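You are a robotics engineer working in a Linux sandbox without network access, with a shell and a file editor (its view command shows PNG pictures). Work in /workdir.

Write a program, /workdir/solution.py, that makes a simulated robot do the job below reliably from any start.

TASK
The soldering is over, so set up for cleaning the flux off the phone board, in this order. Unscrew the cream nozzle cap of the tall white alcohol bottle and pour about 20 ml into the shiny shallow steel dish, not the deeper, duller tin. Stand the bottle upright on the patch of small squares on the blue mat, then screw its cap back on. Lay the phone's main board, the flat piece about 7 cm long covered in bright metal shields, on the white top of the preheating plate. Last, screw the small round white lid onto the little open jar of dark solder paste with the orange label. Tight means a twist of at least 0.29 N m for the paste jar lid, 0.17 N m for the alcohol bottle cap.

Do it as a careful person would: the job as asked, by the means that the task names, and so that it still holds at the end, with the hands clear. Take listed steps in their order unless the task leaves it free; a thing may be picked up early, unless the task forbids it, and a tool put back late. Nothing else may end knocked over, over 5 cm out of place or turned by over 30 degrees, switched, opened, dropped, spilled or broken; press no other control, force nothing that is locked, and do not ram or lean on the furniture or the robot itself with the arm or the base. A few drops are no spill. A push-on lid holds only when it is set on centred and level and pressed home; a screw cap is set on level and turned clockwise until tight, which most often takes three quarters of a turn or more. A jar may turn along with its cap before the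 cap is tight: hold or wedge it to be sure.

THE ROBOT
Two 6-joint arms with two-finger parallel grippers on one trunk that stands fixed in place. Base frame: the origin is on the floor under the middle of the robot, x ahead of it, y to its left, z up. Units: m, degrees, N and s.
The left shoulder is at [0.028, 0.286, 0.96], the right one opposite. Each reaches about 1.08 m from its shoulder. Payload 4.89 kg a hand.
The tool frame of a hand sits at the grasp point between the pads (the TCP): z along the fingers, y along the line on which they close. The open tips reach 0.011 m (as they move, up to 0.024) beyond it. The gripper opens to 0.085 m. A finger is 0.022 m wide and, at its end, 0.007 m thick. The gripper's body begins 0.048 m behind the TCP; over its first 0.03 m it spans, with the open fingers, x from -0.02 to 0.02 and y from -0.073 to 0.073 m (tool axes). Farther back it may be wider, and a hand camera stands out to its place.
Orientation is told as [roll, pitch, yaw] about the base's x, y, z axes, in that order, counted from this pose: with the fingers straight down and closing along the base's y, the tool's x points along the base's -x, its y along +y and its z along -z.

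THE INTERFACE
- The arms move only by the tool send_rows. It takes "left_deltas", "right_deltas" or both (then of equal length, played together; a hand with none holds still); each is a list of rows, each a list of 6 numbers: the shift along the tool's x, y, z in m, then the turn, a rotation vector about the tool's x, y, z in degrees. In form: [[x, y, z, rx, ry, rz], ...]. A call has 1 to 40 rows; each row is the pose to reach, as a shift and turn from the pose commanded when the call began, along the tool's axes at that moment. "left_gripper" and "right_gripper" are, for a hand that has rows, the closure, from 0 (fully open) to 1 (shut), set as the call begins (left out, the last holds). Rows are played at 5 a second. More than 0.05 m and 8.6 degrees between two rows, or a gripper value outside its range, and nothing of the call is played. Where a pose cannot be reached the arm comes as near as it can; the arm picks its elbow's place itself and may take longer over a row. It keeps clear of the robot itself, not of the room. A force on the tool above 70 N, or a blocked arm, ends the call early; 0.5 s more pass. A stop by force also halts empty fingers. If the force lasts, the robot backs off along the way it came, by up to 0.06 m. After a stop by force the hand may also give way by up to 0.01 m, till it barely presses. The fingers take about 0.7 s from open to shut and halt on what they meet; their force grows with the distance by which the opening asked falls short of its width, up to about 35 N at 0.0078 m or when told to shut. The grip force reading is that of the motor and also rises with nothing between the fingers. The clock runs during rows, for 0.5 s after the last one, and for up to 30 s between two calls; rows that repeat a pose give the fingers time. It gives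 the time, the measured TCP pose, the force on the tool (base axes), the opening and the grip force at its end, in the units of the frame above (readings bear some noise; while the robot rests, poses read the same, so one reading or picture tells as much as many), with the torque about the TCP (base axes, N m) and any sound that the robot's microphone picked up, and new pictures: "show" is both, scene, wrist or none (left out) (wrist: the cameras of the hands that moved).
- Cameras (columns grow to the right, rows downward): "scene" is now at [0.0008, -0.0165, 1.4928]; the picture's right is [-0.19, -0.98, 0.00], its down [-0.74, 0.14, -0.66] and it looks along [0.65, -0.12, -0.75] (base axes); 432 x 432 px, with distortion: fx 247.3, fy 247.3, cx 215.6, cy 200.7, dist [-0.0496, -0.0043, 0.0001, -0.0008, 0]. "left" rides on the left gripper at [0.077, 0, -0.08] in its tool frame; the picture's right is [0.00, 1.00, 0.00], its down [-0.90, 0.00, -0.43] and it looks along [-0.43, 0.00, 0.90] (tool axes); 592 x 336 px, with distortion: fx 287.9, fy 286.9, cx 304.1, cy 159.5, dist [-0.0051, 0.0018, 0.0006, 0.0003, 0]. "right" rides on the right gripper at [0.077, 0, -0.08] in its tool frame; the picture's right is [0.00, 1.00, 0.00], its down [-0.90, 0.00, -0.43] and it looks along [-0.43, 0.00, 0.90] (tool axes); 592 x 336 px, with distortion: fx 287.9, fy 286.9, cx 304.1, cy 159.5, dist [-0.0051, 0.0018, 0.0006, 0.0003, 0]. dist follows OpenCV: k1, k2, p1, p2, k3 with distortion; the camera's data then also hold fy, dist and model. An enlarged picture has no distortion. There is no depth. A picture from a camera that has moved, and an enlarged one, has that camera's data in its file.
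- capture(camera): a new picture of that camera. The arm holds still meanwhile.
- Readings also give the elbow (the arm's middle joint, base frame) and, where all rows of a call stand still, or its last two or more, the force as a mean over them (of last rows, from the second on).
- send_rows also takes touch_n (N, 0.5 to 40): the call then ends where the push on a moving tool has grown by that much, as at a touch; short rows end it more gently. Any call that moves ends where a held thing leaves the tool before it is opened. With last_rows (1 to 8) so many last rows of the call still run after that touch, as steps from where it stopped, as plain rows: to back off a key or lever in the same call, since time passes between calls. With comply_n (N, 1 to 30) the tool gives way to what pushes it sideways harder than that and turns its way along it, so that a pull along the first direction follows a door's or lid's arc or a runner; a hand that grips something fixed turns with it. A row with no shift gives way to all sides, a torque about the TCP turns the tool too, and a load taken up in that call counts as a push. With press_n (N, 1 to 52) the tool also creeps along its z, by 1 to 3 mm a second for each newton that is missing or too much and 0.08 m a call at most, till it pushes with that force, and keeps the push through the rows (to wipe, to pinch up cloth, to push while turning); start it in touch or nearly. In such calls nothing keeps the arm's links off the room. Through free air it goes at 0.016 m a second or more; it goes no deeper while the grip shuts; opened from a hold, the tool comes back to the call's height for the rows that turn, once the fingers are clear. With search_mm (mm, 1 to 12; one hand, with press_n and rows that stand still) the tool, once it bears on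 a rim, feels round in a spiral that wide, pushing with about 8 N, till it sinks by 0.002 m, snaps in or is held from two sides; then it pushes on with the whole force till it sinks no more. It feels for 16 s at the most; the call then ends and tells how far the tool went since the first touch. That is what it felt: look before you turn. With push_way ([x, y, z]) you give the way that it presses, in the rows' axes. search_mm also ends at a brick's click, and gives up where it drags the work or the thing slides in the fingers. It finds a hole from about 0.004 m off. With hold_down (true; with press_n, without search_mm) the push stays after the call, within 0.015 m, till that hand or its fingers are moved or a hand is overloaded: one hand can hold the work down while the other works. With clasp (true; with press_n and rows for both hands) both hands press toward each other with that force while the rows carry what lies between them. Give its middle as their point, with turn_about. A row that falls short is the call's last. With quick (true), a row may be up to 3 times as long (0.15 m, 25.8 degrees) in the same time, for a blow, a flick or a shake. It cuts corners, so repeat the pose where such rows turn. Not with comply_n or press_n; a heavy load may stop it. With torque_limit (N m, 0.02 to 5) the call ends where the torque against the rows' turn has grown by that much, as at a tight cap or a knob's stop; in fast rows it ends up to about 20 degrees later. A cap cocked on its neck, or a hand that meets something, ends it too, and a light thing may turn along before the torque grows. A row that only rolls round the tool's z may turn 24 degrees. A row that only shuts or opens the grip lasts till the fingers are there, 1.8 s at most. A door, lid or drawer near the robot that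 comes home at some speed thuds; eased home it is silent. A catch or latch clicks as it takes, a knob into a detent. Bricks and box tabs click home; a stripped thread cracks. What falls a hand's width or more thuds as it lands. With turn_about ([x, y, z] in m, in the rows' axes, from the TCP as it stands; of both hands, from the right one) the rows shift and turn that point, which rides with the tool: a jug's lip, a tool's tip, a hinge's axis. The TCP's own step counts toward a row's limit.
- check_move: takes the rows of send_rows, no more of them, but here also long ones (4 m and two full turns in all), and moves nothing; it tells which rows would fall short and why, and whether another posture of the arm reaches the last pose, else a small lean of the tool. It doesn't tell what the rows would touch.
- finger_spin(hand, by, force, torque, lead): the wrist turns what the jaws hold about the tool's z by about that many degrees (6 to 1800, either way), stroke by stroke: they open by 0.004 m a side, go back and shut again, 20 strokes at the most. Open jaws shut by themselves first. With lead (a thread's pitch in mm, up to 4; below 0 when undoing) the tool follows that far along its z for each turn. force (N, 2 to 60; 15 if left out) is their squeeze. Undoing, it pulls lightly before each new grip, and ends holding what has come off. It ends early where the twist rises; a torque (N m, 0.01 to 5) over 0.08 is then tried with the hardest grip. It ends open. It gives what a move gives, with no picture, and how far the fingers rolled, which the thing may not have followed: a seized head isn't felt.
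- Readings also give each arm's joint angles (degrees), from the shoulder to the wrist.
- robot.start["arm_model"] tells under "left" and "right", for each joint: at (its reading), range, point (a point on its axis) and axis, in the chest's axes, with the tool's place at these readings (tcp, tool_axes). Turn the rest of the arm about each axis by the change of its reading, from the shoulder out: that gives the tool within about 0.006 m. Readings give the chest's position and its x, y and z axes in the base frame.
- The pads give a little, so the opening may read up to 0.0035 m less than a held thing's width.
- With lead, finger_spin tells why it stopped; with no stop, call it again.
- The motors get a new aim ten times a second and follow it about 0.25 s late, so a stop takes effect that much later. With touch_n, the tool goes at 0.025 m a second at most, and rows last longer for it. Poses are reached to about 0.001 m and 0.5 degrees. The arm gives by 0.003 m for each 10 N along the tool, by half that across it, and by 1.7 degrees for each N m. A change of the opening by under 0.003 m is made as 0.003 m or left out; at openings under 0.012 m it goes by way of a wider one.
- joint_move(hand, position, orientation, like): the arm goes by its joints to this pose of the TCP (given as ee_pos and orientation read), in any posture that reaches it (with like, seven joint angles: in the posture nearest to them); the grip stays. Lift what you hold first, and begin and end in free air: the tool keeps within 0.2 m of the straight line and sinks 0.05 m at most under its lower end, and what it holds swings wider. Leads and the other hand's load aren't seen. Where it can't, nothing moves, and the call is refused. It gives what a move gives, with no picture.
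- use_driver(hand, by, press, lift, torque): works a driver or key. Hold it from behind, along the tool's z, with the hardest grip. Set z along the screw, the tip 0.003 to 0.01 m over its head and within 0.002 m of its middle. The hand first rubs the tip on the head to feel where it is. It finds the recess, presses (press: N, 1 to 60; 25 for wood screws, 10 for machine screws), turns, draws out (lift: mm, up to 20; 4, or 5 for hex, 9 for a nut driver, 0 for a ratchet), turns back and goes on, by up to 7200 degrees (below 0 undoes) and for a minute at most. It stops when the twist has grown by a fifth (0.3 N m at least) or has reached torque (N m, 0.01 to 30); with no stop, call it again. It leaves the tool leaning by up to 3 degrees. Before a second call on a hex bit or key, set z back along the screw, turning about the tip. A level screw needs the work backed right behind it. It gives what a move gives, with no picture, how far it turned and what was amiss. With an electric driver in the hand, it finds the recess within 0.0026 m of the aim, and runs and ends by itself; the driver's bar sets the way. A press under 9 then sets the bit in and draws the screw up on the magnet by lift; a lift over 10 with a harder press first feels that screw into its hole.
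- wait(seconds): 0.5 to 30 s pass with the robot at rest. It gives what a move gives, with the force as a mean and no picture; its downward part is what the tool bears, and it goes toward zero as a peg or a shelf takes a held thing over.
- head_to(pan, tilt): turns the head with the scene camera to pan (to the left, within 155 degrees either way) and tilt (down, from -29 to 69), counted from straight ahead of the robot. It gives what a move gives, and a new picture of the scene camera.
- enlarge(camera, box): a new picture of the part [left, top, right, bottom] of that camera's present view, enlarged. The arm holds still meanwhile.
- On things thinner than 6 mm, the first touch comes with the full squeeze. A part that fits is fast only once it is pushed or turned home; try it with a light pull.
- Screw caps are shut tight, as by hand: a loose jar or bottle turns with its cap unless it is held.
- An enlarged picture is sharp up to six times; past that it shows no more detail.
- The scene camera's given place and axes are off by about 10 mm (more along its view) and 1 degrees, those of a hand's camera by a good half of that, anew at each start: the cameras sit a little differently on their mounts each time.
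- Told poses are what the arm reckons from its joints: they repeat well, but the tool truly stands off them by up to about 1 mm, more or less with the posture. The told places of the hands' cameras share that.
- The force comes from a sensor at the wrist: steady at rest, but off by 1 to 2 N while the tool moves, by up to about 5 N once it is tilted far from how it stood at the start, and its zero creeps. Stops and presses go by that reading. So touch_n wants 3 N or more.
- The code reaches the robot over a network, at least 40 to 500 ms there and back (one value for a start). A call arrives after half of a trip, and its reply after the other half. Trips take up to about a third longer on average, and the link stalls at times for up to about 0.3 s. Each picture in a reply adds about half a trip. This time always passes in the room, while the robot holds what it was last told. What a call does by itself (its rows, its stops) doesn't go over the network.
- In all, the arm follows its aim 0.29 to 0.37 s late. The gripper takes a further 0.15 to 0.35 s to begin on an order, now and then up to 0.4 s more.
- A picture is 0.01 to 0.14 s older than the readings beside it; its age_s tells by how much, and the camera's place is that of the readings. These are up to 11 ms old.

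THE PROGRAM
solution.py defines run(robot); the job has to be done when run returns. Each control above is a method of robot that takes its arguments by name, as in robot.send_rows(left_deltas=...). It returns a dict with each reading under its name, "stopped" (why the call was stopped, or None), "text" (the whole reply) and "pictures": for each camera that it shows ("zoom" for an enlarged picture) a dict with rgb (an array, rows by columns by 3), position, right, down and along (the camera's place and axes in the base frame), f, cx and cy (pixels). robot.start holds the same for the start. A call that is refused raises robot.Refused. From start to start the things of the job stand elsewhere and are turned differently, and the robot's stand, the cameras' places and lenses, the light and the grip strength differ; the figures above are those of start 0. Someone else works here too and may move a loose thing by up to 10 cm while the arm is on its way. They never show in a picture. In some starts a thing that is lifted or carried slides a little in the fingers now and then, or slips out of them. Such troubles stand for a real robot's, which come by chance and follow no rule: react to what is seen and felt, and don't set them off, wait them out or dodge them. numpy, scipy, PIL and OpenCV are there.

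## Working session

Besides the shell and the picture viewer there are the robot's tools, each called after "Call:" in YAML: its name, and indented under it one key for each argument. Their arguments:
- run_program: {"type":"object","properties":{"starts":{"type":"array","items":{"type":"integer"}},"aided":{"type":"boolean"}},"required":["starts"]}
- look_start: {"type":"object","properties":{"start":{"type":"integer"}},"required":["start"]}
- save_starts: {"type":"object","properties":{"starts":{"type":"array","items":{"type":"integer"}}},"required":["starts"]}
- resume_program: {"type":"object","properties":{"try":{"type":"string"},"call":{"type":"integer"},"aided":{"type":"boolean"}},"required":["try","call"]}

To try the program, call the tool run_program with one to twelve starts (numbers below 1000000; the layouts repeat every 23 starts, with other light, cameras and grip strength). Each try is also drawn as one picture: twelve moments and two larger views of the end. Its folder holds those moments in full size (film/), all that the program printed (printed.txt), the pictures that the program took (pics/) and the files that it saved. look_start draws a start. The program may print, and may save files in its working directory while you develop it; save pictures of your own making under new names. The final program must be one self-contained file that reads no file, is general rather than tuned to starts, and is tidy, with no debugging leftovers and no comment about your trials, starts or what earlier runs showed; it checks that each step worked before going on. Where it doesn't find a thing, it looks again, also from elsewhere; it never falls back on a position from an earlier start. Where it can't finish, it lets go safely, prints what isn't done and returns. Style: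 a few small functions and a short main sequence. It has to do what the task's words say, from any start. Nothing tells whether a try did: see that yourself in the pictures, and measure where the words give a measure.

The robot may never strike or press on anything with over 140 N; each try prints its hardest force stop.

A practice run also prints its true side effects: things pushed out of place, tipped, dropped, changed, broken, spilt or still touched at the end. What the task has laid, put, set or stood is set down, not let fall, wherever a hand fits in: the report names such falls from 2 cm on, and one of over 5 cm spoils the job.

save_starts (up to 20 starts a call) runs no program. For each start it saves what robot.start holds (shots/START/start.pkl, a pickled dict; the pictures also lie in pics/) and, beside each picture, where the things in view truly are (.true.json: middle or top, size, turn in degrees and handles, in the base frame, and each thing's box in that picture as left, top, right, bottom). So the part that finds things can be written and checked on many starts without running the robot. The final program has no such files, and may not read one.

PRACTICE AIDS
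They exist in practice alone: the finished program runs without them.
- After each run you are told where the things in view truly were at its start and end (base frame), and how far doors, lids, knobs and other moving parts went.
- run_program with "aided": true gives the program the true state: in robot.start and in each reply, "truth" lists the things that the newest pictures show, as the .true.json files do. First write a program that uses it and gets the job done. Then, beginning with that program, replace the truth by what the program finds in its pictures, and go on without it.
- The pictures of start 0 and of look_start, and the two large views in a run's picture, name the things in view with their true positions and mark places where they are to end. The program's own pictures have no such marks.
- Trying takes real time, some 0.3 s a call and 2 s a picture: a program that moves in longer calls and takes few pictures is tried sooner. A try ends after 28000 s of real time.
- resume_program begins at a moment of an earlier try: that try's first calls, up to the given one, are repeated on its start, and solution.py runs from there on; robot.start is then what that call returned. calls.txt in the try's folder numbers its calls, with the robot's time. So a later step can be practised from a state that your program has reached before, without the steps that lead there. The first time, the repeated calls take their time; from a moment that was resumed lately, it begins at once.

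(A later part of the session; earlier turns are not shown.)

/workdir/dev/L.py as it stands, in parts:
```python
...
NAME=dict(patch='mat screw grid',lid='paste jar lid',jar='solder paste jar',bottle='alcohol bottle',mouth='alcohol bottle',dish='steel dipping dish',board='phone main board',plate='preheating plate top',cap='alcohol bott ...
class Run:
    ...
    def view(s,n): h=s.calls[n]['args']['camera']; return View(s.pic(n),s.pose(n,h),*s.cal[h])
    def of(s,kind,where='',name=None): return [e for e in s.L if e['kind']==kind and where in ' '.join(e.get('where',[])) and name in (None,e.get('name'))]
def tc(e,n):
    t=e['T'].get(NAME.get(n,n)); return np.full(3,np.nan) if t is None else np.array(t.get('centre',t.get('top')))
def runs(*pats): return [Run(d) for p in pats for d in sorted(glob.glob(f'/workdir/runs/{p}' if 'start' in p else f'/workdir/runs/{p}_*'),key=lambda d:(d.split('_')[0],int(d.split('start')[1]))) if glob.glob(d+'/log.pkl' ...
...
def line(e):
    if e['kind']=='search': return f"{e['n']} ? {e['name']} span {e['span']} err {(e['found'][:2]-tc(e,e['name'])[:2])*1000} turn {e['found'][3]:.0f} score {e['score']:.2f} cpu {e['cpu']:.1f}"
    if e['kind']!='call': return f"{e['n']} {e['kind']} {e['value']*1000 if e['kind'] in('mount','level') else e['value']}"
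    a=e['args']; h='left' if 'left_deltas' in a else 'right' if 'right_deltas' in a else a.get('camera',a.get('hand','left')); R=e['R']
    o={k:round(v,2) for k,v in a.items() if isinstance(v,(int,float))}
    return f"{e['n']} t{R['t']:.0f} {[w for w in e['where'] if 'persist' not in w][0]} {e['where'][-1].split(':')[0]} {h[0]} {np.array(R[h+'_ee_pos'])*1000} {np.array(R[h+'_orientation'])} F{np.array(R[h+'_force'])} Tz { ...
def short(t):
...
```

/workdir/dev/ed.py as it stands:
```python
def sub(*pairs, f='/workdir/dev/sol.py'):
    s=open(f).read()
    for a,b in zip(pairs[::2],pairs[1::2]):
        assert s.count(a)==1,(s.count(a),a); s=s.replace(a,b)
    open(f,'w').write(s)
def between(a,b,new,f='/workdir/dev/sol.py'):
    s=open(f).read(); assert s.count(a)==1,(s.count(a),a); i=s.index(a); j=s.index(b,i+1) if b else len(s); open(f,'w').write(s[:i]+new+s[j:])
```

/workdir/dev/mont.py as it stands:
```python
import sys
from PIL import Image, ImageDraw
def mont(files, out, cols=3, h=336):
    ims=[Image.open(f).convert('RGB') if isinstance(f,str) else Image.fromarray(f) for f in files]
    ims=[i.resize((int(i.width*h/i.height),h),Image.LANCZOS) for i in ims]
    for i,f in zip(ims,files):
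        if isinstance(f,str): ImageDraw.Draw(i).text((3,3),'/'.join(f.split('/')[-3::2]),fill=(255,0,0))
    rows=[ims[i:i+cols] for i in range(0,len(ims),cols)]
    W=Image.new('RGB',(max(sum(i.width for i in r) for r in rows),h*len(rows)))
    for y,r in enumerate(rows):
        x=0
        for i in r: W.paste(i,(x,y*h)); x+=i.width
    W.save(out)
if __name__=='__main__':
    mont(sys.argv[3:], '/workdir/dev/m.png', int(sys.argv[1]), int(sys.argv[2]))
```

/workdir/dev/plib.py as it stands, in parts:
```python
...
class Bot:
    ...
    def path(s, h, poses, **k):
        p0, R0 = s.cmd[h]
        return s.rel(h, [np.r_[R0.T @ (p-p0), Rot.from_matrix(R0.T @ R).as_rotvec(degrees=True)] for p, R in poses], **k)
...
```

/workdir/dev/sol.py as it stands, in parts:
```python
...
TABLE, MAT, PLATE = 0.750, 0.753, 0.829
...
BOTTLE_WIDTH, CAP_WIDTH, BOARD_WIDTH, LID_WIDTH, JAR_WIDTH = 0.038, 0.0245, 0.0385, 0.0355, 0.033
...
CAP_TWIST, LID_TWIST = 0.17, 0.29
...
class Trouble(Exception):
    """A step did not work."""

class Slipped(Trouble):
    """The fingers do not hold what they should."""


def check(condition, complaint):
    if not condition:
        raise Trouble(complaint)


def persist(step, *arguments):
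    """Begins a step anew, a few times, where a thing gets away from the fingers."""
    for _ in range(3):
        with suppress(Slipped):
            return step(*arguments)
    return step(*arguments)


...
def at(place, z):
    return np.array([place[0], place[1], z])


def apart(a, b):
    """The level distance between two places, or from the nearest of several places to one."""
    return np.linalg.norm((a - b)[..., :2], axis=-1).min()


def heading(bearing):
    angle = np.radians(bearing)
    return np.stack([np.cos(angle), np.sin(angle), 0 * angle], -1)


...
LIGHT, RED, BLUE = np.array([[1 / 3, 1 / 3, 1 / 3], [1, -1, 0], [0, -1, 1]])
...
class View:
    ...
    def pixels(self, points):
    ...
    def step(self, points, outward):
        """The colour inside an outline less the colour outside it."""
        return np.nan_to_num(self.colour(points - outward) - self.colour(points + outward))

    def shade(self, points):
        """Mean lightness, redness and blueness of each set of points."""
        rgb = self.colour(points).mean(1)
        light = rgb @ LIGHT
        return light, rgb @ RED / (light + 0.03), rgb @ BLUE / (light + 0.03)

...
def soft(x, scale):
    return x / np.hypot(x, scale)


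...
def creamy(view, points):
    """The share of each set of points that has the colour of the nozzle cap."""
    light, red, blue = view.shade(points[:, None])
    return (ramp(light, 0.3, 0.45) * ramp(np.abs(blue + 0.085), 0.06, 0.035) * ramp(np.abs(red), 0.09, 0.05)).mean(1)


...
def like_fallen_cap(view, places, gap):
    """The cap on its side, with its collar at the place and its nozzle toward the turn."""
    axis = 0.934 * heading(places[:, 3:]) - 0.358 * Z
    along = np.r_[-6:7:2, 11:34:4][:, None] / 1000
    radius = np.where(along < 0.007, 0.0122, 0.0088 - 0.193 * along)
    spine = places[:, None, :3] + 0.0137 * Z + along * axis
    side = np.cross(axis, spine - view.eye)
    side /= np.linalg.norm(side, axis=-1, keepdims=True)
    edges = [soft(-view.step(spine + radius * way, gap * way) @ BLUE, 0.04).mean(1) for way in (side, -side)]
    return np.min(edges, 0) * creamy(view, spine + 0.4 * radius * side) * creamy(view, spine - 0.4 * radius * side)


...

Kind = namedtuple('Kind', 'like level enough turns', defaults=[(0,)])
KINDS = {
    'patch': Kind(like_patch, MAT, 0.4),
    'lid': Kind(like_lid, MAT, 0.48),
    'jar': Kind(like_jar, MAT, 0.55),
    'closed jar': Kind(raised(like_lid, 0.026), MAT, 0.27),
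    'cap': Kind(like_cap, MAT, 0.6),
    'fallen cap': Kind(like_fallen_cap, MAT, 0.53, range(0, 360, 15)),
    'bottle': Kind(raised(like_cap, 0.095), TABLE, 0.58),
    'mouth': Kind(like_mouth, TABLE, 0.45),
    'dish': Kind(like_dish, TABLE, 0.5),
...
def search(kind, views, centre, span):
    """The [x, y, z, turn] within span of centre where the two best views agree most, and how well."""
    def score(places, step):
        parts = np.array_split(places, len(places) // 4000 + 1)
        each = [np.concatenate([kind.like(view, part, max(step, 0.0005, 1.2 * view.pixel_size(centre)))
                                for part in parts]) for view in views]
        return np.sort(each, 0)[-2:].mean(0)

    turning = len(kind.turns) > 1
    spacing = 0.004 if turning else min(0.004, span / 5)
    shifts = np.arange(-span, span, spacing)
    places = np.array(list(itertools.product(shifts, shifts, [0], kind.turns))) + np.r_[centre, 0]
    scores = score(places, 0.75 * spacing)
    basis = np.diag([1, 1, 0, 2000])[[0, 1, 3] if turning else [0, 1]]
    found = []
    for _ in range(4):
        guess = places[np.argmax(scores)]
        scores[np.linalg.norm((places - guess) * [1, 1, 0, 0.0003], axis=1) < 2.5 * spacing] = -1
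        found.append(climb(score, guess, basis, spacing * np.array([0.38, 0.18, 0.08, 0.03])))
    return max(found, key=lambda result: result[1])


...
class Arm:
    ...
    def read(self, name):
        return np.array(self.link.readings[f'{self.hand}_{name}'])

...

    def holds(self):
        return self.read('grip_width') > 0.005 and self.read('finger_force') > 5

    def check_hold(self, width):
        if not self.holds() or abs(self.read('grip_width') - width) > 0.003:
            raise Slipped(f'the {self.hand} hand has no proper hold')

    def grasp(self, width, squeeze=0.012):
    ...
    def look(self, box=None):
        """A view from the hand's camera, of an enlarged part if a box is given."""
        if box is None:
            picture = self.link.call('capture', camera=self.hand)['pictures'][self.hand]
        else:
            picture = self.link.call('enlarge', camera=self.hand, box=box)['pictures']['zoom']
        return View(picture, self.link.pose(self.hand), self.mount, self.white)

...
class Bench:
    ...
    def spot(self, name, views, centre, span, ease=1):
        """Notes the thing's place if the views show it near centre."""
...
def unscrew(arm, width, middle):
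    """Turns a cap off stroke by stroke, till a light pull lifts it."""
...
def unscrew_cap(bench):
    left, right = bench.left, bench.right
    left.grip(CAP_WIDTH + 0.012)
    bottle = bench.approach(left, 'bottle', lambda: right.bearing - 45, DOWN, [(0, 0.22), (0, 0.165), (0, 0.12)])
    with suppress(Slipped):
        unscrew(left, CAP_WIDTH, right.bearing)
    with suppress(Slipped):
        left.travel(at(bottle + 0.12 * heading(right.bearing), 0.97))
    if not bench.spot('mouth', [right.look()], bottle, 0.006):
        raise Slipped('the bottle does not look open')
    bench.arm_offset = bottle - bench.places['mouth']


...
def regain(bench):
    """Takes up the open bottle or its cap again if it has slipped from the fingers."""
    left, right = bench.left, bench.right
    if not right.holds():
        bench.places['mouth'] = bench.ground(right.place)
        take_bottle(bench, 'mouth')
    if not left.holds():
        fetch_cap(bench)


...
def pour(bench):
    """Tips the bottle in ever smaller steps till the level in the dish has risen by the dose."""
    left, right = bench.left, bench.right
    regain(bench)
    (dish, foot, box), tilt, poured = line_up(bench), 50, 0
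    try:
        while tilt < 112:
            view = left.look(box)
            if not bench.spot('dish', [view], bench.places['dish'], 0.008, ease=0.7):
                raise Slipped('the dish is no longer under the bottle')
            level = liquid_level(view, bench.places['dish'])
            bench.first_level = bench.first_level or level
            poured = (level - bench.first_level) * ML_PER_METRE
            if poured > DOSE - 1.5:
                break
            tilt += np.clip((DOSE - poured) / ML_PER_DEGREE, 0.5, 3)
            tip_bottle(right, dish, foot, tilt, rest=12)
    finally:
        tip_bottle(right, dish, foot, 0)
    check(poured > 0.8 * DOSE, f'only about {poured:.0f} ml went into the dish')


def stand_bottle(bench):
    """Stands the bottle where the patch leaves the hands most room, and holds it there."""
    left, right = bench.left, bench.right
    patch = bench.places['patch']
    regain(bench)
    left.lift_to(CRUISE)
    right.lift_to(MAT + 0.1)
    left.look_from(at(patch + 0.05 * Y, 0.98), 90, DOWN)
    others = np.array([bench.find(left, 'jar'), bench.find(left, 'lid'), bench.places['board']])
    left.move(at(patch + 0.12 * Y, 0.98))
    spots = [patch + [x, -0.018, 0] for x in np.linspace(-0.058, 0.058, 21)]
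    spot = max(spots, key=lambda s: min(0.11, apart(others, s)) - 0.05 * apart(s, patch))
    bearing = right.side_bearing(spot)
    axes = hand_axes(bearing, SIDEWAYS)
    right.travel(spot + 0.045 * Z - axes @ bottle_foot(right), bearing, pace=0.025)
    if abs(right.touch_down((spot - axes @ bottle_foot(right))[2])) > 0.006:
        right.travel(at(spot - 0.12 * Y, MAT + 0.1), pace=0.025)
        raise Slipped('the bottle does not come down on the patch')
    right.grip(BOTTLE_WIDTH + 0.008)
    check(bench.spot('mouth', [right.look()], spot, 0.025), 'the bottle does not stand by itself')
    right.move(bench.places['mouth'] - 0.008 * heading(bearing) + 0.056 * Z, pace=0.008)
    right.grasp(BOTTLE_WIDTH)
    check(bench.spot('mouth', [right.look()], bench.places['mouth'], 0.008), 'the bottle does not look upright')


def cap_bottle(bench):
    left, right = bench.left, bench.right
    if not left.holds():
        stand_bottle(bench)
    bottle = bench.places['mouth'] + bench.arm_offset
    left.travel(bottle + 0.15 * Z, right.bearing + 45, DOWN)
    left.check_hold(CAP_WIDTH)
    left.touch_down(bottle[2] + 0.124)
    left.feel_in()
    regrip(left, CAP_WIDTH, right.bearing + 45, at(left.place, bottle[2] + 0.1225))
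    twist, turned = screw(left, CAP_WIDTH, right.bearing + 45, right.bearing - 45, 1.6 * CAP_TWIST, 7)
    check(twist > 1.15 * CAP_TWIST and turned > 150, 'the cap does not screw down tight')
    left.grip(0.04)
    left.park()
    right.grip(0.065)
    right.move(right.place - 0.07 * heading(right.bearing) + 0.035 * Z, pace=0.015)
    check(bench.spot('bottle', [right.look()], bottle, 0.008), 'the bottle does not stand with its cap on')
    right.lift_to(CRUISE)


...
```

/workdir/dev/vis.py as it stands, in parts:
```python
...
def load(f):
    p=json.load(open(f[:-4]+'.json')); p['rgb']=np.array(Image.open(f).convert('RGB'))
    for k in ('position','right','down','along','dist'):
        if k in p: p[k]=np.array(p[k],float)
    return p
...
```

```bash
cd /workdir/dev; for s in 118 121 124 119 122; do python L.py 033_start$s s | grep -E "start|cap|closed" | cut -c1-70 | sed 's/ cpu.*//' | head -14; done; python L.py 033_start119 198 205 bottle; python L.py 033_start120 91 99 bottle;  python L.py 033_start125 140 149 bottle | grep -v '?'
```

```text
033_start118
106 ? fallen cap span 0.2 err [ -0.6 -14.5] turn 92 score 0.46
106 ? cap span 0.2 err [  1.  -11.5] turn 0 score 0.67
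110 ? cap span 0.012 err [  1.6 -11.2] turn 0 score 0.56
110 ? cap span 0.13 err [  1.6 -11.3] turn 0 score 0.56
123 ? cap span 0.2 err [ -0.  -11.3] turn 0 score 0.73
125 ? cap span 0.008 err [ 1.2 -8.6] turn 0 score 0.35
129 ? cap span 0.012 err [  3.  -11.2] turn 0 score 0.56
129 ? cap span 0.13 err [  2.9 -11.2] turn 0 score 0.56
142 ? cap span 0.2 err [  1.9 -12.8] turn 0 score 0.73
144 ? cap span 0.008 err [  1.5 -10. ] turn 0 score 0.40
148 ? cap span 0.012 err [  3.  -11.7] turn 0 score 0.52
148 ? cap span 0.13 err [  3.  -11.7] turn 0 score 0.52
161 ? cap span 0.2 err [  0.2 -11.1] turn 0 score 0.68
033_start121
106 ? fallen cap span 0.2 err [-1.6  9.6] turn 293 score 0.44
106 ? cap span 0.2 err [0.4 9.4] turn 0 score 0.75
110 ? cap span 0.012 err [-0.6  9.7] turn 0 score 0.59
110 ? cap span 0.13 err [-0.4  9.8] turn 0 score 0.59
123 ? cap span 0.2 err [0.3 8. ] turn 0 score 0.76
125 ? cap span 0.008 err [-1.9  9.8] turn 0 score 0.39
129 ? cap span 0.012 err [-0.3 11.3] turn 0 score 0.63
131 ? cap span 0.008 err [-2.1  9.6] turn 0 score 0.30
135 ? cap span 0.012 err [-0.   9.4] turn 0 score 0.56
135 ? cap span 0.13 err [-0.1  9.2] turn 0 score 0.56
148 ? cap span 0.2 err [-1.   7.3] turn 0 score 0.76
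150 ? cap span 0.008 err [-1.8  8.6] turn 0 score 0.28
154 ? cap span 0.012 err [-0.4 10.1] turn 0 score 0.63
033_start124
151 ? fallen cap span 0.2 err [-7.9 -7.3] turn 41 score 0.57
155 ? fallen cap span 0.012 err [-3.2 -4.4] turn 41 score 0.37
155 ? fallen cap span 0.13 err [-3.2 -4.3] turn 41 score 0.37
168 ? fallen cap span 0.2 err [-6.3 -7.3] turn 41 score 0.61
170 ? fallen cap span 0.008 err [-3.4 -3.8] turn 39 score 0.24
174 ? fallen cap span 0.012 err [-4.5 -5. ] turn 42 score 0.40
174 ? fallen cap span 0.13 err [-4.6 -5. ] turn 41 score 0.40
187 ? fallen cap span 0.2 err [-6.5 -6.8] turn 41 score 0.61
189 ? fallen cap span 0.008 err [-3.4 -4.5] turn 41 score 0.24
193 ? fallen cap span 0.012 err [-4.5 -5.3] turn 40 score 0.39
193 ? fallen cap span 0.13 err [-4.4 -5.3] turn 41 score 0.39
206 ? fallen cap span 0.2 err [-6.5 -7.1] turn 42 score 0.61
208 ? fallen cap span 0.008 err [-3.9 -4.7] turn 41 score 0.25
033_start119
146 ? fallen cap span 0.2 err [  2.9 -12.2] turn 120 score 0.78
150 ? fallen cap span 0.012 err [  6.2 -12.8] turn 118 score 0.66
152 ? fallen cap span 0.008 err [  6.8 -12.6] turn 118 score 0.68
167 ? fallen cap span 0.012 err [ 2.6 12.8] turn 260 score 0.64
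169 ? fallen cap span 0.008 err [ 2.4 12.1] turn 260 score 0.59
184 ? cap span 0.012 err [-1.7 -0.2] turn 0 score 0.82
186 ? cap span 0.008 err [-1.2 -0.2] turn 0 score 0.76
033_start122
106 ? fallen cap span 0.2 err [ 9.4 -1.3] turn 166 score 0.89
110 ? fallen cap span 0.012 err [11.8 -1.9] turn 166 score 0.91
112 ? fallen cap span 0.008 err [11.4 -1.8] turn 166 score 0.90
127 ? fallen cap span 0.012 err [ 1.4 12.1] turn 264 score 0.66
129 ? fallen cap span 0.008 err [ 1.4 11.2] turn 265 score 0.58
144 ? cap span 0.012 err [-0.5  1.1] turn 0 score 0.76
146 ? cap span 0.008 err [-0.1  0.7] turn 0 score 0.77
448 ? closed jar span 0.012 err [ 2.  18.8] turn 0 score 0.07
448 ? closed jar span 0.13 err [-6.  -2.3] turn 0 score 0.35
451 ? closed jar span 0.012 err [-5.8 -2.9] turn 0 score 0.49
453 ? closed jar span 0.008 err [-7.1 -2.6] turn 0 score 0.37
455 ? closed jar span 0.008 err [-2.  -4.2] turn 0 score 0.02
459 ? closed jar span 0.012 err [-5.1 -2.8] turn 0 score 0.47
033_start119
198 t332 stand_bottle:722 r [536.9 99.2 869.7] [-0.1 65.9 -87.3] F[1.6 -0.1 1.2] Tz 0.13 w38.0/35.9 
199 t332 stand_bottle:722 r [536.8 98.9 854.5] [-0.1 66. -87.3] F[0.9 0.1 2.] Tz 0.05 w38.0/35.9 
200 t332 stand_bottle:723 look r [536.8 98.9 854.5] [-0.1 66. -87.3] F[0.9 0.1 2.] Tz 0.05 w38.0/35.9 
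       bottle [536. 107. 851.] -34.0 0
200 ? mouth span 0.012 err [-525.6 -116.8] turn 0 score 0.25 cpu 0.0
200 ? mouth span 0.012 err [-519. -97.5] turn 0 score 0.33 cpu 0.0
200 ? mouth span 0.012 err [-530.8 -107.] turn 0 score 0.56 cpu 0.0
200 ? mouth span 0.012 err [-528.8 -107.1] turn 0 score 0.96 cpu 0.0
200 ? mouth span 0.012 err [-526.8 -107.1] turn 0 score 0.92 cpu 0.0
200 ? mouth span 0.012 err [-524.7 -108.3] turn 0 score 0.39 cpu 0.0
200 ? mouth span 0.012 err [-522.9 -108.7] turn 0 score 0.37 cpu 0.0
200 ? mouth span 0.012 err [-521.8 -108.7] turn 0 score 0.30 cpu 0.0
200 ? mouth span 0.012 err [-517.7 -109.3] turn 0 score 0.31 cpu 0.0
200 ? mouth span 0.012 err [-516.4 -110.] turn 0 score 0.29 cpu 0.0
200 ? mouth span 0.012 err [-529.8 -105.5] turn 0 score 0.18 cpu 0.0
200 ? mouth span 0.012 err [-531.3 -100.2] turn 0 score 0.15 cpu 0.0
200 ? mouth span 0.012 err [-529.5 -99.5] turn 0 score 0.17 cpu 0.0
200 ? mouth span 0.012 err [-527.9 -99.5] turn 0 score 0.18 cpu 0.0
200 ? mouth span 0.012 err [-526.1 -99.5] turn 0 score 0.17 cpu 0.0
200 ? mouth span 0.012 err [-524.4 -99.4] turn 0 score 0.17 cpu 0.0
200 ? mouth span 0.012 err [-522.5 -99.2] turn 0 score 0.16 cpu 0.0
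200 ? mouth span 0.012 err [-541.6 -119.3] turn 0 score 0.18 cpu 0.0
200 ? mouth span 0.012 err [-525.3 -118.9] turn 0 score 0.19 cpu 0.0
200 ? mouth span 0.012 err [-524. -119.3] turn 0 score 0.19 cpu 0.0
201 t335 stand_bottle:723 r [536.9 99. 819.6] [-0.2 66. -87.3] F[1.3 0.3 2.] Tz 0.08 w38.0/36.2 {tn: 5} 
202 t338 stand_bottle:723 r [536.8 99.1 809.2] [-0.2 66. -87.3] F[1.2 0.2 3.1] Tz 0.06 w38.0/36.3 {tn: 4} STOP 14 (rig
203 t339 stand_bottle:723 l [594.9 243.6 979.6] [ 0.2 0. -89.8] F[-0.3 -0.2 -0.4] Tz -0.01 w24.0/36.4 
204 t340 stand_bottle:726 r [536.8 99.1 809.2] [-0.2 66. -87.3] F[1.1 0.2 2.2] Tz 0.04 w46.7/0.0 {right: 0.46} 
205 t340 stand_bottle:727 look r [536.8 99.1 809.2] [-0.2 66. -87.3] F[1.1 0.2 2.2] Tz 0.04 w46.7/0.0 
       bottle [537. 107. 806.] -34.0 0
205 ? mouth span 0.025 err [-0.5 -10.2] turn 0 score 0.31 cpu 0.0
033_start120
91 t171 pour:690 look r [432.6 -96.2 849.6] [-0.3 66.1 -86.7] F[-0.2 3.9 -2.] Tz -0.02 w38.4/33.5 
       bottle [432. -90. 847.] -18.0 0
91 ? mouth span 0.012 err [-433.9 89.9] turn 0 score 0.29 cpu 0.0
91 ? mouth span 0.012 err [-431.7 90.2] turn 0 score 0.25 cpu 0.0
91 ? mouth span 0.012 err [-428.7 89.8] turn 0 score 0.77 cpu 0.0
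91 ? mouth span 0.012 err [-426.8 89.8] turn 0 score 0.89 cpu 0.0
91 ? mouth span 0.012 err [-425. 89.9] turn 0 score 0.79 cpu 0.0
91 ? mouth span 0.012 err [-422.2 89.9] turn 0 score 0.35 cpu 0.0
91 ? mouth span 0.012 err [-419.9 90.3] turn 0 score 0.35 cpu 0.0
91 ? mouth span 0.012 err [-417.7 90.6] turn 0 score 0.34 cpu 0.0
91 ? mouth span 0.012 err [-419.1 91.] turn 0 score 0.25 cpu 0.0
91 ? mouth span 0.012 err [-413.6 91.4] turn 0 score 0.32 cpu 0.0
91 ? mouth span 0.012 err [-411.2 90.3] turn 0 score 0.26 cpu 0.0
91 ? mouth span 0.012 err [-412.5 87.9] turn 0 score 0.23 cpu 0.0
91 ? mouth span 0.012 err [-423.9 92.3] turn 0 score 0.18 cpu 0.0
91 ? mouth span 0.012 err [-427.6 98.] turn 0 score 0.18 cpu 0.0
91 ? mouth span 0.012 err [-418.6 90.6] turn 0 score 0.12 cpu 0.0
91 ? mouth span 0.012 err [-419.7 93.6] turn 0 score 0.13 cpu 0.0
91 ? mouth span 0.012 err [-418.2 93.9] turn 0 score 0.14 cpu 0.0
91 ? mouth span 0.012 err [-417.1 94.5] turn 0 score 0.16 cpu 0.0
91 ? mouth span 0.012 err [-415.5 94.8] turn 0 score 0.16 cpu 0.0
91 ? mouth span 0.012 err [-415. 78.6] turn 0 score 0.16 cpu 0.0
92 t175 pour:690 move r [432.7 -96.5 850.1] [-0.3 66.1 -86.7] F[-0.4 3.8 -1.8] Tz -0.07 w46.3/0.0 {right: 0.45} 
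93 t178 pour:690 move r [432.6 -96.5 850.1] [-0.3 66.1 -86.8] F[-0.3 3.9 -2.1] Tz -0.05 w34.8/33.3 {right: 0.69} 
94 t179 pour:690 l [569.3 165.7 971.2] [-0.9 65.9 99.7] F[0.4 -4.4 -1.] Tz -0.04 w24.5/34.3 
95 t180 pour:690 l [569.3 165.7 971.2] [-0.9 65.9 99.7] F[0.4 -4.4 -0.9] Tz -0.03 w24.5/33.2 
96 t181 pour:690 l [569.3 165.7 971.2] [-0.9 65.9 99.7] F[0.5 -4.5 -1.2] Tz -0.06 w24.5/33.8 
97 t183 pour:690 l [569.3 165.7 971.2] [-0.9 65.9 99.6] F[0.3 -4.2 -1.] Tz -0.03 w24.5/33.8 
98 t184 pour:690 l [569.3 165.7 971.2] [-0.9 65.9 99.7] F[0.2 -4.3 -0.9] Tz -0.01 w24.5/33.8 
99 t185 pour:690 l [569.3 165.7 971.2] [-0.9 65.9 99.7] F[0.3 -4.4 -1.3] Tz -0.02 w24.5/34.1 
033_start125
140 t255 stand_bottle:722 r [443.5 49.2 853.2] [ 0.2 65.8 -88.5] F[0.6 1.8 -2.] Tz 0.07 w38.0/42.4 
141 t258 stand_bottle:722 move r [443.6 49. 853.2] [ 0.1 65.8 -88.6] F[0.4 1.9 -1.9] Tz 0.04 w46.7/0.1 {right: 0.46} 
142 t261 stand_bottle:722 move r [443.6 49. 853.2] [ 0.1 65.8 -88.6] F[0.6 2. -1.7] Tz 0.07 w35.3/34.6 {right: 0.69} 
143 t262 stand_bottle:715 l [501.9 123.6 979.8] [ 0.1 -0.1 -89.8] F[-0.3 0.1 0.] Tz 0.01 w24.3/42.7 
144 t263 stand_bottle:715 l [501.9 124. 979.9] [ 0.1 -0.1 -89.8] F[-0.2 0.3 0.3] Tz 0.0 w24.3/42.2 
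145 t263 stand_bottle:715 look l [501.9 124. 979.9] [ 0.1 -0.1 -89.8] F[-0.2 0.3 0.3] Tz 0.0 w24.3/42.2 
       bottle [444.  56. 806.] 14.0 0
146 t263 stand_bottle:716 look l [501.9 124. 979.9] [ 0.1 -0.1 -89.8] F[-0.2 0.3 0.3] Tz 0.0 w24.3/42.2 
       bottle [444.  56. 806.] 14.0 0
147 t263 stand_bottle:716 look l [501.9 124. 979.9] [ 0.1 -0.1 -89.8] F[-0.2 0.3 0.3] Tz 0.0 w24.3/42.2 
       bottle [444.  56. 806.] 14.0 0
148 t266 stand_bottle:717 l [501.1 194.3 980.5] [ 0.1 -0.1 -89.8] F[0. -0.6 0.4] Tz -0.01 w24.3/42.7 
149 t266 stand_bottle:722 look r [443.6 49. 853.2] [ 0.2 65.8 -88.6] F[0.7 1.9 -1.7] Tz 0.08 w35.3/34.2 
       bottle [444.  56. 806.] 14.0 0
```

```bash
cd /workdir/dev; cat > fc2.py <<'E'
from L import *
def crop(v,p,h=45,k=2):
    u,w=[int(a[0]) for a in v.pixels(np.array([p]))]; im=np.pad(v.picture['rgb'],((200,200),(200,200),(0,0)))[np.clip(w+200-h,0,600):,np.clip(u+200-h,0,880):][:2*h,:2*h]
    return cv2.resize(im,None,fx=k,fy=k,interpolation=cv2.INTER_CUBIC)
if __name__=='__main__':
  rows=[]
  for s,ns in ((118,(97,100,103,106,110,125)),(121,(97,100,103,106,110,125)),(124,(142,145,148,151,155,170)),(119,(137,146,150,152,167,169)),(122,(106,112,127,129,451,453))):
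    r=runs(f'033_start{s}')[0]; print(s,[(r.calls[n]['T'][NAME['cap']]['centre'],r.calls[n]['T'][NAME['cap']].get('tilt')) for n in ns[3:5]],tc(r.calls[ns[0]],'patch'))
    rows.append(np.hstack([crop(r.view(n),tc(r.calls[n],'cap' if n<400 else 'jar')) for n in ns]))
  Image.fromarray(np.vstack(rows)).save('m.png')
E
python fc2.py
```

```text
118 [([0.698, 0.116, 0.759], 111), ([0.698, 0.116, 0.759], 111)] [0.5 0.2 0.8]
121 [([0.492, 0.299, 0.763], 111), ([0.492, 0.299, 0.763], 111)] [0.5 0.2 0.8]
124 [([0.502, 0.174, 0.762], 111), ([0.502, 0.174, 0.762], 111)] [0.5 0.2 0.8]
119 [([0.473, 0.169, 0.762], 111), ([0.617, -0.061, 0.759], 111)] [0.6 0.1 0.8]
122 [([0.424, 0.003, 0.759], 111), ([0.549, 0.109, 0.868], 0)] [0.5 0.1 0.8]
```

View /workdir/dev/m.png

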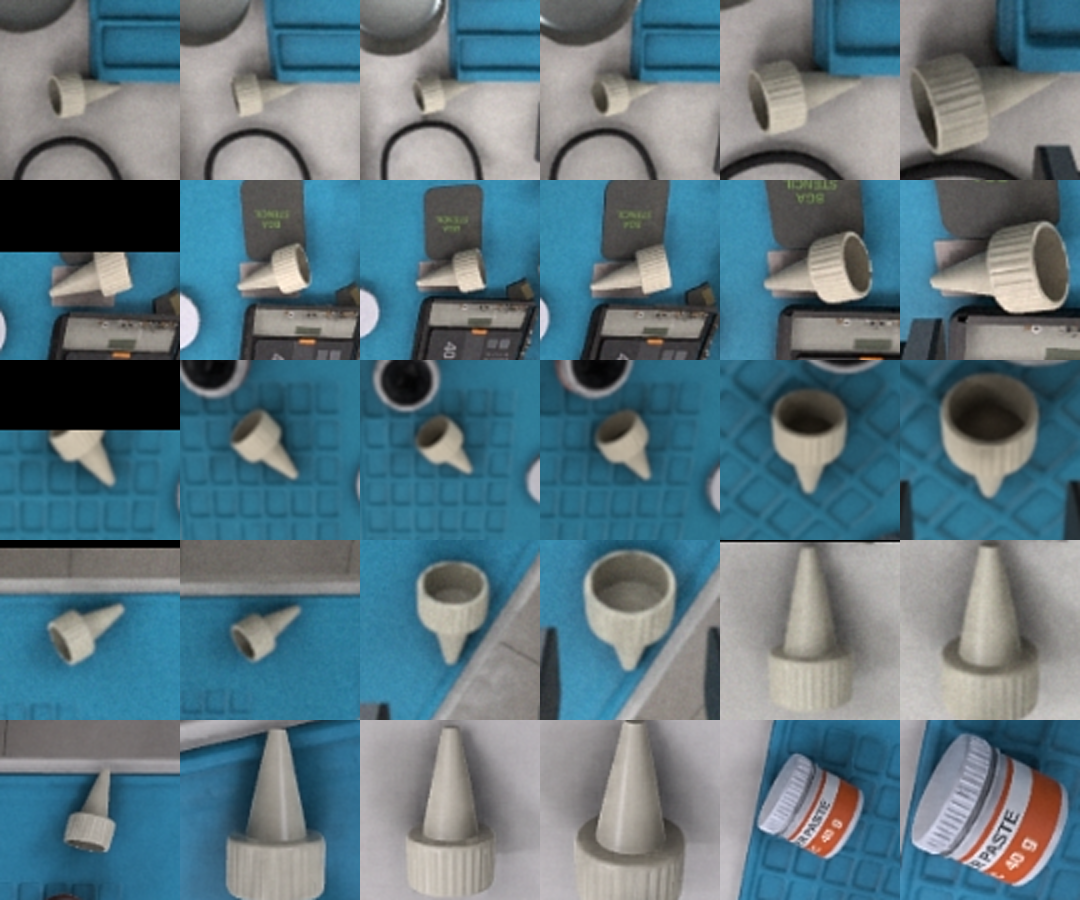

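```bash
cd /workdir/dev; cat > fc3.py <<'E'
from L import *
import os
from multiprocessing import Pool
def data():
    if os.path.exists('fc3.pkl'): return pickle.load(open('fc3.pkl','rb'))
    D=[]
    for r in runs('032_start94','033'):
        seen=set(); k=0
        for e in r.of('search'):
            ns=tuple(n for n,_ in e['views'])
            if e['name'] not in('cap','fallen cap') or ns in seen or k>8: continue
            seen.add(ns); k+=1
            later=[x for x in r.calls.values() if x['n']>=ns[0] and NAME['cap'] in x['fresh'] and x['name']=='capture']
            t=later[0]['fresh'][NAME['cap']]
            if k>4 and r.id[9:] in('118','121','124'): continue
            D.append((r.id[9:],ns,[r.view(n) for n in ns],np.array(t['centre']),t['tilt'],e['centre'],tc(e,'patch')))
    pickle.dump(D,open('fc3.pkl','wb')); return D
if __name__=='__main__':
    for i,ns,V,t,tilt,c,p in data():
        v=V[-1]; P=t+np.random.randn(60,3)*.002; l,rd,b=v.shade(P[None,None])
        f=lambda a:' '.join('%.3f'%x for x in np.nanpercentile(a,[10,50,90]))
        print(i,ns[-1],len(ns),tilt,'light',f(l),'red',f(rd),'blue',f(b))
E
python fc3.py 2>&1 | grep -v -i warn
```

```text
  return _nanquantile_unchecked(
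94 106 4 0 light nan nan nan red nan nan nan blue nan nan nan
94 118 4 0 light nan nan nan red nan nan nan blue nan nan nan
94 130 4 0 light 0.603 0.685 0.825 red 0.012 0.024 0.029 blue -0.106 -0.090 -0.075
94 134 1 0 light 0.504 0.576 0.726 red 0.013 0.020 0.028 blue -0.102 -0.094 -0.067
94 147 4 0 light 0.552 0.627 0.718 red 0.013 0.020 0.026 blue -0.096 -0.085 -0.069
94 149 1 0 light 0.477 0.521 0.584 red 0.015 0.019 0.029 blue -0.107 -0.098 -0.086
94 151 1 0 light 0.341 0.483 0.534 red 0.011 0.023 0.031 blue -0.105 -0.098 -0.086
94 155 1 0 light 0.583 0.636 0.722 red 0.008 0.020 0.032 blue -0.098 -0.092 -0.082
94 168 4 0 light 0.552 0.620 0.748 red 0.011 0.018 0.023 blue -0.103 -0.092 -0.072
118 106 4 111 light 0.647 0.774 0.846 red -0.010 0.001 0.009 blue -0.080 -0.068 -0.061
118 110 1 111 light 0.584 0.725 0.801 red -0.006 0.004 0.011 blue -0.075 -0.068 -0.061
118 123 4 111 light 0.758 0.860 0.910 red -0.002 0.005 0.011 blue -0.074 -0.070 -0.065
118 125 1 111 light 0.461 0.583 0.713 red -0.023 -0.002 0.011 blue -0.084 -0.075 -0.063
119 146 4 111 light 0.725 0.802 0.874 red -0.066 0.010 0.016 blue -0.076 -0.067 -0.006
119 150 1 111 light 0.886 0.978 1.008 red 0.007 0.014 0.022 blue -0.079 -0.071 -0.067
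119 152 1 111 light 0.937 0.952 0.972 red 0.006 0.010 0.019 blue -0.084 -0.077 -0.067
119 167 1 111 light 0.759 0.934 1.010 red 0.007 0.013 0.024 blue -0.086 -0.070 -0.059
119 169 1 111 light 0.735 0.952 1.035 red 0.011 0.016 0.022 blue -0.084 -0.070 -0.060
119 184 1 0 light 0.687 0.725 0.832 red 0.011 0.024 0.033 blue -0.107 -0.096 -0.078
119 186 1 0 light 0.576 0.635 0.704 red 0.010 0.020 0.036 blue -0.117 -0.105 -0.088
121 106 4 111 light 0.545 0.699 0.878 red -0.016 -0.005 0.001 blue -0.064 -0.057 -0.049
121 110 1 111 light 0.667 0.854 0.938 red -0.013 -0.002 0.008 blue -0.066 -0.063 -0.056
121 123 4 111 light 0.610 0.773 0.901 red -0.009 0.004 0.010 blue -0.062 -0.053 -0.050
121 125 1 111 light 0.669 0.842 0.968 red -0.028 -0.003 0.004 blue -0.064 -0.055 -0.047
122 106 4 108 light 0.510 0.582 0.737 red 0.001 0.007 0.012 blue -0.086 -0.078 -0.071
122 110 1 108 light 0.583 0.699 0.815 red -0.009 0.005 0.009 blue -0.076 -0.072 -0.052
122 112 1 108 light 0.591 0.674 0.771 red -0.003 0.007 0.014 blue -0.080 -0.073 -0.049
122 127 1 111 light 0.728 0.844 0.917 red 0.015 0.017 0.021 blue -0.079 -0.072 -0.065
122 129 1 111 light 0.696 0.840 0.955 red 0.012 0.014 0.019 blue -0.082 -0.072 -0.052
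122 144 1 0 light 0.584 0.618 0.713 red 0.016 0.023 0.027 blue -0.099 -0.094 -0.080
122 146 1 0 light 0.520 0.558 0.627 red 0.013 0.018 0.026 blue -0.097 -0.089 -0.080
124 151 4 111 light 0.862 0.921 0.939 red 0.006 0.012 0.015 blue -0.072 -0.069 -0.064
124 155 1 111 light 0.895 0.944 0.959 red 0.009 0.013 0.015 blue -0.075 -0.073 -0.071
124 168 4 111 light 0.967 1.024 1.036 red 0.004 0.011 0.013 blue -0.077 -0.072 -0.065
124 170 1 111 light 0.618 0.814 0.885 red 0.009 0.013 0.016 blue -0.083 -0.077 -0.073
```

```bash
cd /workdir/dev; cat > fc4.py <<'E'
from fc3 import *
def mk(softness,top,mingap,end):
    def f(view, places, gap):
        axis = 0.934 * heading(places[:, 3:]) - 0.358 * Z
        along = np.r_[-6:7:2, 11:end:4][:, None] / 1000
        radius = np.where(along < 0.007, 0.0122, 0.0088 - 0.193 * along)
        spine = places[:, None, :3] + 0.0137 * Z + along * axis
        side = np.cross(axis, spine - view.eye)
        side /= np.linalg.norm(side, axis=-1, keepdims=True)
        edges = [soft(-view.step(spine + radius * way, max(gap,mingap) * way) @ BLUE, softness).mean(1) for way in (side, -side)]
        return np.min(edges, 0) * creamy(view, (spine + top*radius*Z)[:,2:])
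    return f
VS=[like_fallen_cap,mk(.02,1,.001,34),mk(.02,1,.0015,34),mk(.03,1,.001,30)]
def one(d):
    i,ns,V,t,tilt,c,p=d; o=[]
    c,span=(at(t,MAT),.04) if len(ns)>1 else (at(t,MAT if t[2]>.7605 and tilt>50 else TABLE),.025)
    for f in VS:
        q,s=search(Kind(f,0,0,range(0,360,15)),V,c,span); o.append('%.2f e%4.1f'%(s,1000*apart(q[:3]+.0125*heading(q[3]),t)))
    q,s=search(KINDS['cap'],V,c,span)
    return f"{i} {ns[-1]} {len(ns)} tilt {tilt:3d} "+' | '.join(o)+' || up %.2f'%s
if __name__=='__main__':
    print(*Pool(2).map(one,data()),sep='\n')
E
OMP_NUM_THREADS=1 python fc4.py
```

```text
94 106 4 tilt   0 0.13 e 8.0 | 0.21 e 7.5 | 0.21 e 7.5 | 0.20 e10.1 || up 0.44
94 118 4 tilt   0 0.11 e10.5 | 0.20 e 8.1 | 0.20 e 8.1 | 0.20 e 8.1 || up 0.42
94 130 4 tilt   0 0.20 e 8.0 | 0.36 e 7.4 | 0.36 e 7.4 | 0.33 e 9.7 || up 0.84
94 134 1 tilt   0 0.19 e 8.4 | 0.34 e 8.5 | 0.40 e 8.9 | 0.33 e 8.2 || up 0.81
94 147 4 tilt   0 0.21 e 7.7 | 0.36 e 7.4 | 0.36 e 7.4 | 0.35 e 7.4 || up 0.85
94 149 1 tilt   0 0.42 e 9.5 | 0.66 e 8.7 | 0.74 e 8.3 | 0.60 e10.6 || up 0.75
94 151 1 tilt   0 0.15 e 9.8 | 0.60 e15.3 | 0.68 e15.7 | 0.51 e15.3 || up 0.39
94 155 1 tilt   0 0.22 e 7.2 | 0.37 e 7.9 | 0.43 e 5.1 | 0.37 e 8.0 || up 0.83
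94 168 4 tilt   0 0.20 e 7.8 | 0.35 e 8.6 | 0.35 e 8.6 | 0.32 e 8.8 || up 0.84
118 106 4 tilt 111 0.46 e 2.2 | 0.78 e 3.4 | 0.79 e 3.4 | 0.70 e 3.3 || up 0.68
118 110 1 tilt 111 0.46 e 0.7 | 0.77 e 1.5 | 0.85 e 1.5 | 0.64 e 1.1 || up 0.58
118 123 4 tilt 111 0.52 e 2.2 | 0.79 e 2.7 | 0.80 e 2.7 | 0.75 e 1.9 || up 0.73
118 125 1 tilt 111 0.41 e 1.9 | 0.76 e 0.5 | 0.85 e 0.5 | 0.64 e 0.1 || up 0.34
119 146 4 tilt 111 0.78 e 3.5 | 0.97 e 3.9 | 0.97 e 3.9 | 0.97 e 3.8 || up 0.91
119 150 1 tilt 111 0.67 e 1.7 | 0.87 e 3.3 | 0.90 e 3.3 | 0.91 e 0.5 || up 0.88
119 152 1 tilt 111 0.68 e 1.7 | 0.83 e 2.6 | 0.85 e 2.6 | 0.83 e 0.3 || up 0.93
119 167 1 tilt 111 0.63 e 1.7 | 0.89 e 1.6 | 0.92 e 1.4 | 0.79 e 1.5 || up 0.27
119 169 1 tilt 111 0.57 e 0.3 | 0.89 e 1.3 | 0.93 e 1.4 | 0.80 e 1.3 || up 0.28
119 184 1 tilt   0 0.25 e 5.6 | 0.42 e 5.8 | 0.48 e 3.9 | 0.43 e 6.7 || up 0.82
119 186 1 tilt   0 0.46 e 8.7 | 0.70 e 6.4 | 0.78 e 4.6 | 0.62 e 8.5 || up 0.76
121 106 4 tilt 111 0.44 e 4.0 | 0.69 e 3.8 | 0.69 e 3.8 | 0.62 e 3.9 || up 0.75
121 110 1 tilt 111 0.32 e 4.9 | 0.61 e 1.0 | 0.72 e 1.1 | 0.50 e 1.2 || up 0.59
121 123 4 tilt 111 0.46 e 4.3 | 0.76 e 2.1 | 0.76 e 2.1 | 0.69 e 3.7 || up 0.76
121 125 1 tilt 111 0.35 e 4.6 | 0.69 e 1.4 | 0.77 e 1.3 | 0.59 e 1.7 || up 0.39
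122 106 4 tilt 108 0.89 e 3.2 | 0.98 e 2.8 | 0.98 e 2.8 | 0.96 e 4.1 || up 0.88
122 110 1 tilt 108 0.91 e 1.1 | 0.98 e 1.6 | 0.99 e 1.6 | 0.96 e 1.6 || up 0.74
122 112 1 tilt 108 0.89 e 1.5 | 0.98 e 1.1 | 0.99 e 1.1 | 0.97 e 1.1 || up 0.46
122 127 1 tilt 111 0.65 e 0.2 | 0.90 e 1.0 | 0.93 e 1.0 | 0.81 e 1.0 || up 0.27
122 129 1 tilt 111 0.55 e 1.1 | 0.90 e 2.1 | 0.93 e 2.0 | 0.81 e 2.9 || up 0.22
122 144 1 tilt   0 0.26 e 6.5 | 0.45 e 6.9 | 0.52 e 7.1 | 0.45 e 7.4 || up 0.76
122 146 1 tilt   0 0.50 e11.6 | 0.74 e11.4 | 0.80 e 9.3 | 0.69 e11.4 || up 0.77
124 151 4 tilt 111 0.57 e 1.6 | 0.91 e 1.4 | 0.91 e 1.4 | 0.92 e 0.7 || up 0.77
124 155 1 tilt 111 0.38 e 5.9 | 0.82 e 0.9 | 0.85 e 0.9 | 0.85 e 1.7 || up 0.55
124 168 4 tilt 111 0.61 e 3.2 | 0.92 e 2.0 | 0.92 e 2.0 | 0.93 e 1.2 || up 0.83
124 170 1 tilt 111 0.24 e 6.9 | 0.74 e 1.7 | 0.76 e 1.7 | 0.76 e 2.0 || up 0.47
```

```bash
cd /workdir/dev; python - <<'E'
from ed import *
sub('''    edges = [soft(-view.step(spine + radius * way, gap * way) @ BLUE, 0.04).mean(1) for way in (side, -side)]
    return np.min(edges, 0) * creamy(view, spine + 0.4 * radius * side) * creamy(view, spine - 0.4 * radius * side)
''','''    edges = [-view.step(spine + radius * way, max(gap, 0.001) * way) @ BLUE for way in (side, -side)]
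    return soft(np.array(edges), 0.02).mean(2).min(0) * creamy(view, (spine + radius * Z)[:, 2:])
''',
"Kind = namedtuple('Kind', 'like level enough turns', defaults=[(0,)])","Kind = namedtuple('Kind', 'like level enough turns spacing', defaults=[(0,), 0.004])",
"Kind(like_fallen_cap, MAT, 0.53,","Kind(like_fallen_cap, MAT, 0.6,",
"Kind(like_mouth, TABLE, 0.45)","Kind(like_mouth, TABLE, 0.45, spacing=0.002)",
"spacing = 0.004 if turning else min(0.004, span / 5)","spacing = kind.spacing if turning else min(kind.spacing, span / 5)",
'''class Slipped(Trouble):
    """The fingers do not hold what they should."""


def check(condition, complaint):
    if not condition:
        raise Trouble(complaint)
''','''class Slipped(Trouble):
    """A thing has slipped or been moved; the step can be begun anew."""


def check(condition, complaint, trouble=Trouble):
    if not condition:
        raise trouble(complaint)
''',
'''    """Begins a step anew, a few times, where a thing gets away from the fingers."""
''','',
'''    def holds(self):
        return self.read('grip_width') > 0.005 and self.read('finger_force') > 5

    def check_hold(self, width):
        if not self.holds() or abs(self.read('grip_width') - width) > 0.003:
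            raise Slipped(f'the {self.hand} hand has no proper hold')
''','''    def holds(self, width=None):
        """Whether the fingers squeeze a thing, of that width if one is given."""
        opening = self.read('grip_width')
        return self.read('finger_force') > 5 and (opening > 0.005 if width is None else abs(opening - width) < 0.0025)

    def check_hold(self, width):
        check(self.holds(width), f'the {self.hand} hand has no proper hold', Slipped)
''',
'''    if not bench.spot('mouth', [right.look()], bottle, 0.006):
        raise Slipped('the bottle does not look open')
''','''    check(bench.spot('mouth', [right.look()], bottle, 0.006), 'the bottle does not look open', Slipped)
''',
'''    if not right.holds():
        bench.places['mouth']''','''    if not right.holds(BOTTLE_WIDTH):
        bench.places['mouth']''',
'''            if not bench.spot('dish', [view], bench.places['dish'], 0.008, ease=0.7):
                raise Slipped('the dish is no longer under the bottle')
''','''            check(bench.spot('dish', [view], bench.places['dish'], 0.008, ease=0.7), 'the dish has moved', Slipped)
''',
"'the bottle does not stand by itself')","'the bottle does not stand by itself', Slipped)",
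"0.008), 'the bottle does not look upright')","0.008), 'the bottle leans', Slipped)",
'''    check(twist > 1.15 * CAP_TWIST and turned > 150, 'the cap does not screw down tight')
''','''    if twist < 1.15 * CAP_TWIST or turned < 150:
        unscrew(left, CAP_WIDTH, right.bearing)
        raise Slipped('the cap does not screw down tight')
''')
s=open('sol.py').read().replace('Slipped','Setback'); open('sol.py','w').write(s)
E
python - <<'E'
import sys; sys.path.insert(0,'/workdir/dev')
from L import *
# widths read at each grasp
W={}
for r in runs('028','030','032','033'):
    for e in r.of('call','grasp'):
        h='left' if 'left_deltas' in e['args'] else 'right'; k=[w.split(':')[0] for w in e['where'] if 'persist' not in w]; k=k[k.index('grasp')-1]+h[0]+k[0][:4]
        W.setdefault(k,[]).append(e['R'][h+'_grip_width']*1000)
for k,v in W.items(): print(k,len(v),np.percentile(v,[0,2,50,98,100]))
E
cat > fc5.py <<'E'
from L import *
from multiprocessing import Pool
def one(d):
    r=Run(d); e=r.of('search','survey','lid')[0]; V=[r.view(n) for n,_ in e['views']][:4]; p=tc(e,'patch')
    return r.id+' '.join(' %s %.2f %s'%(k,s,(q[:2]-p[:2])*1000) for k in('fallen cap','cap') for q,s in [search(KINDS[k],V,at(p+.12*Y,MAT),.2)])
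if __name__=='__main__': print(*Pool(2).map(one,[r.d for r in runs('032','033')]),sep='\n')
E
OMP_NUM_THREADS=1 python fc5.py
```

```text
take_bottleropen 24 [37.9 37.9 38.4 38.9 38.9]
unscrewlopen 96 [23.9 23.9 24.5 24.9 24.9]
stand_bottlerstan 29 [37.5 37.7 38.4 38.9 38.9]
regriplcap_ 66 [23.9 23.9 24.4 24.9 24.9]
carry_boardrlay_ 26 [39.1 39.1 39.6 39.7 39.7]
start_lidlclos 38 [35.2 35.4 36.  36.5 36.5]
regriplclos 104 [35.2 35.2 35.9 36.1 36.1]
tighten_lidrclos 23 [32.8 32.8 33.1 33.3 33.3]
take_bottlertake 14 [38.  38.  38.6 38.9 38.9]
unscrewlunsc 54 [23.9 23.9 24.5 24.8 24.8]
start_lidlstar 11 [35.6 35.6 36.  36.1 36.1]
regriplstar 15 [35.2 35.2 36.  36.3 36.4]
stand_cap_uplstan 2 [24.4 24.4 24.4 24.4 24.4]
fetch_caplstan 1 [24. 24. 24. 24. 24.]
stand_cap_uplpour 2 [23.9 23.9 24.2 24.4 24.4]
fetch_caplpour 1 [24.8 24.8 24.8 24.8 24.8]
032_start94 fallen cap 0.76 [-64.6 173. ]  cap 0.40 [-61.  182.7]
032_start110 fallen cap 0.67 [-71.2 180.3]  cap 0.32 [-64.4 185.4]
032_start115 fallen cap 0.80 [-67.8 182.2]  cap 0.54 [-64.5 188.6]
032_start116 fallen cap 0.77 [-65.  180.3]  cap 0.46 [-62.2 187. ]
032_start117 fallen cap 0.77 [-68.6 182.4]  cap 0.39 [-63.8 187.1]
032_start118 fallen cap 0.70 [-69.6 176.5]  cap 0.34 [-58.9 181.5]
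033_start118 fallen cap 0.70 [-69.4 176.6]  cap 0.34 [-58.5 181.8]
033_start119 fallen cap 0.77 [-70.8 181.9]  cap 0.46 [-68.  186.3]
033_start120 fallen cap 0.69 [-69.8 178.6]  cap 0.45 [-65. 186.]
033_start121 fallen cap 0.75 [-66.  178.3]  cap 0.65 [  7.8 -63.3]
033_start122 fallen cap 0.62 [-70.1 183.2]  cap 0.32 [-65.4 188.3]
033_start123 fallen cap 0.74 [-68.9 177.9]  cap 0.30 [-59.8 183.3]
033_start124 fallen cap 0.74 [-68.4 180.2]  cap 0.63 [ 22.3 -82. ]
033_start125 fallen cap 0.78 [-64.7 178.8]  cap 0.38 [-61.4 185.1]
```

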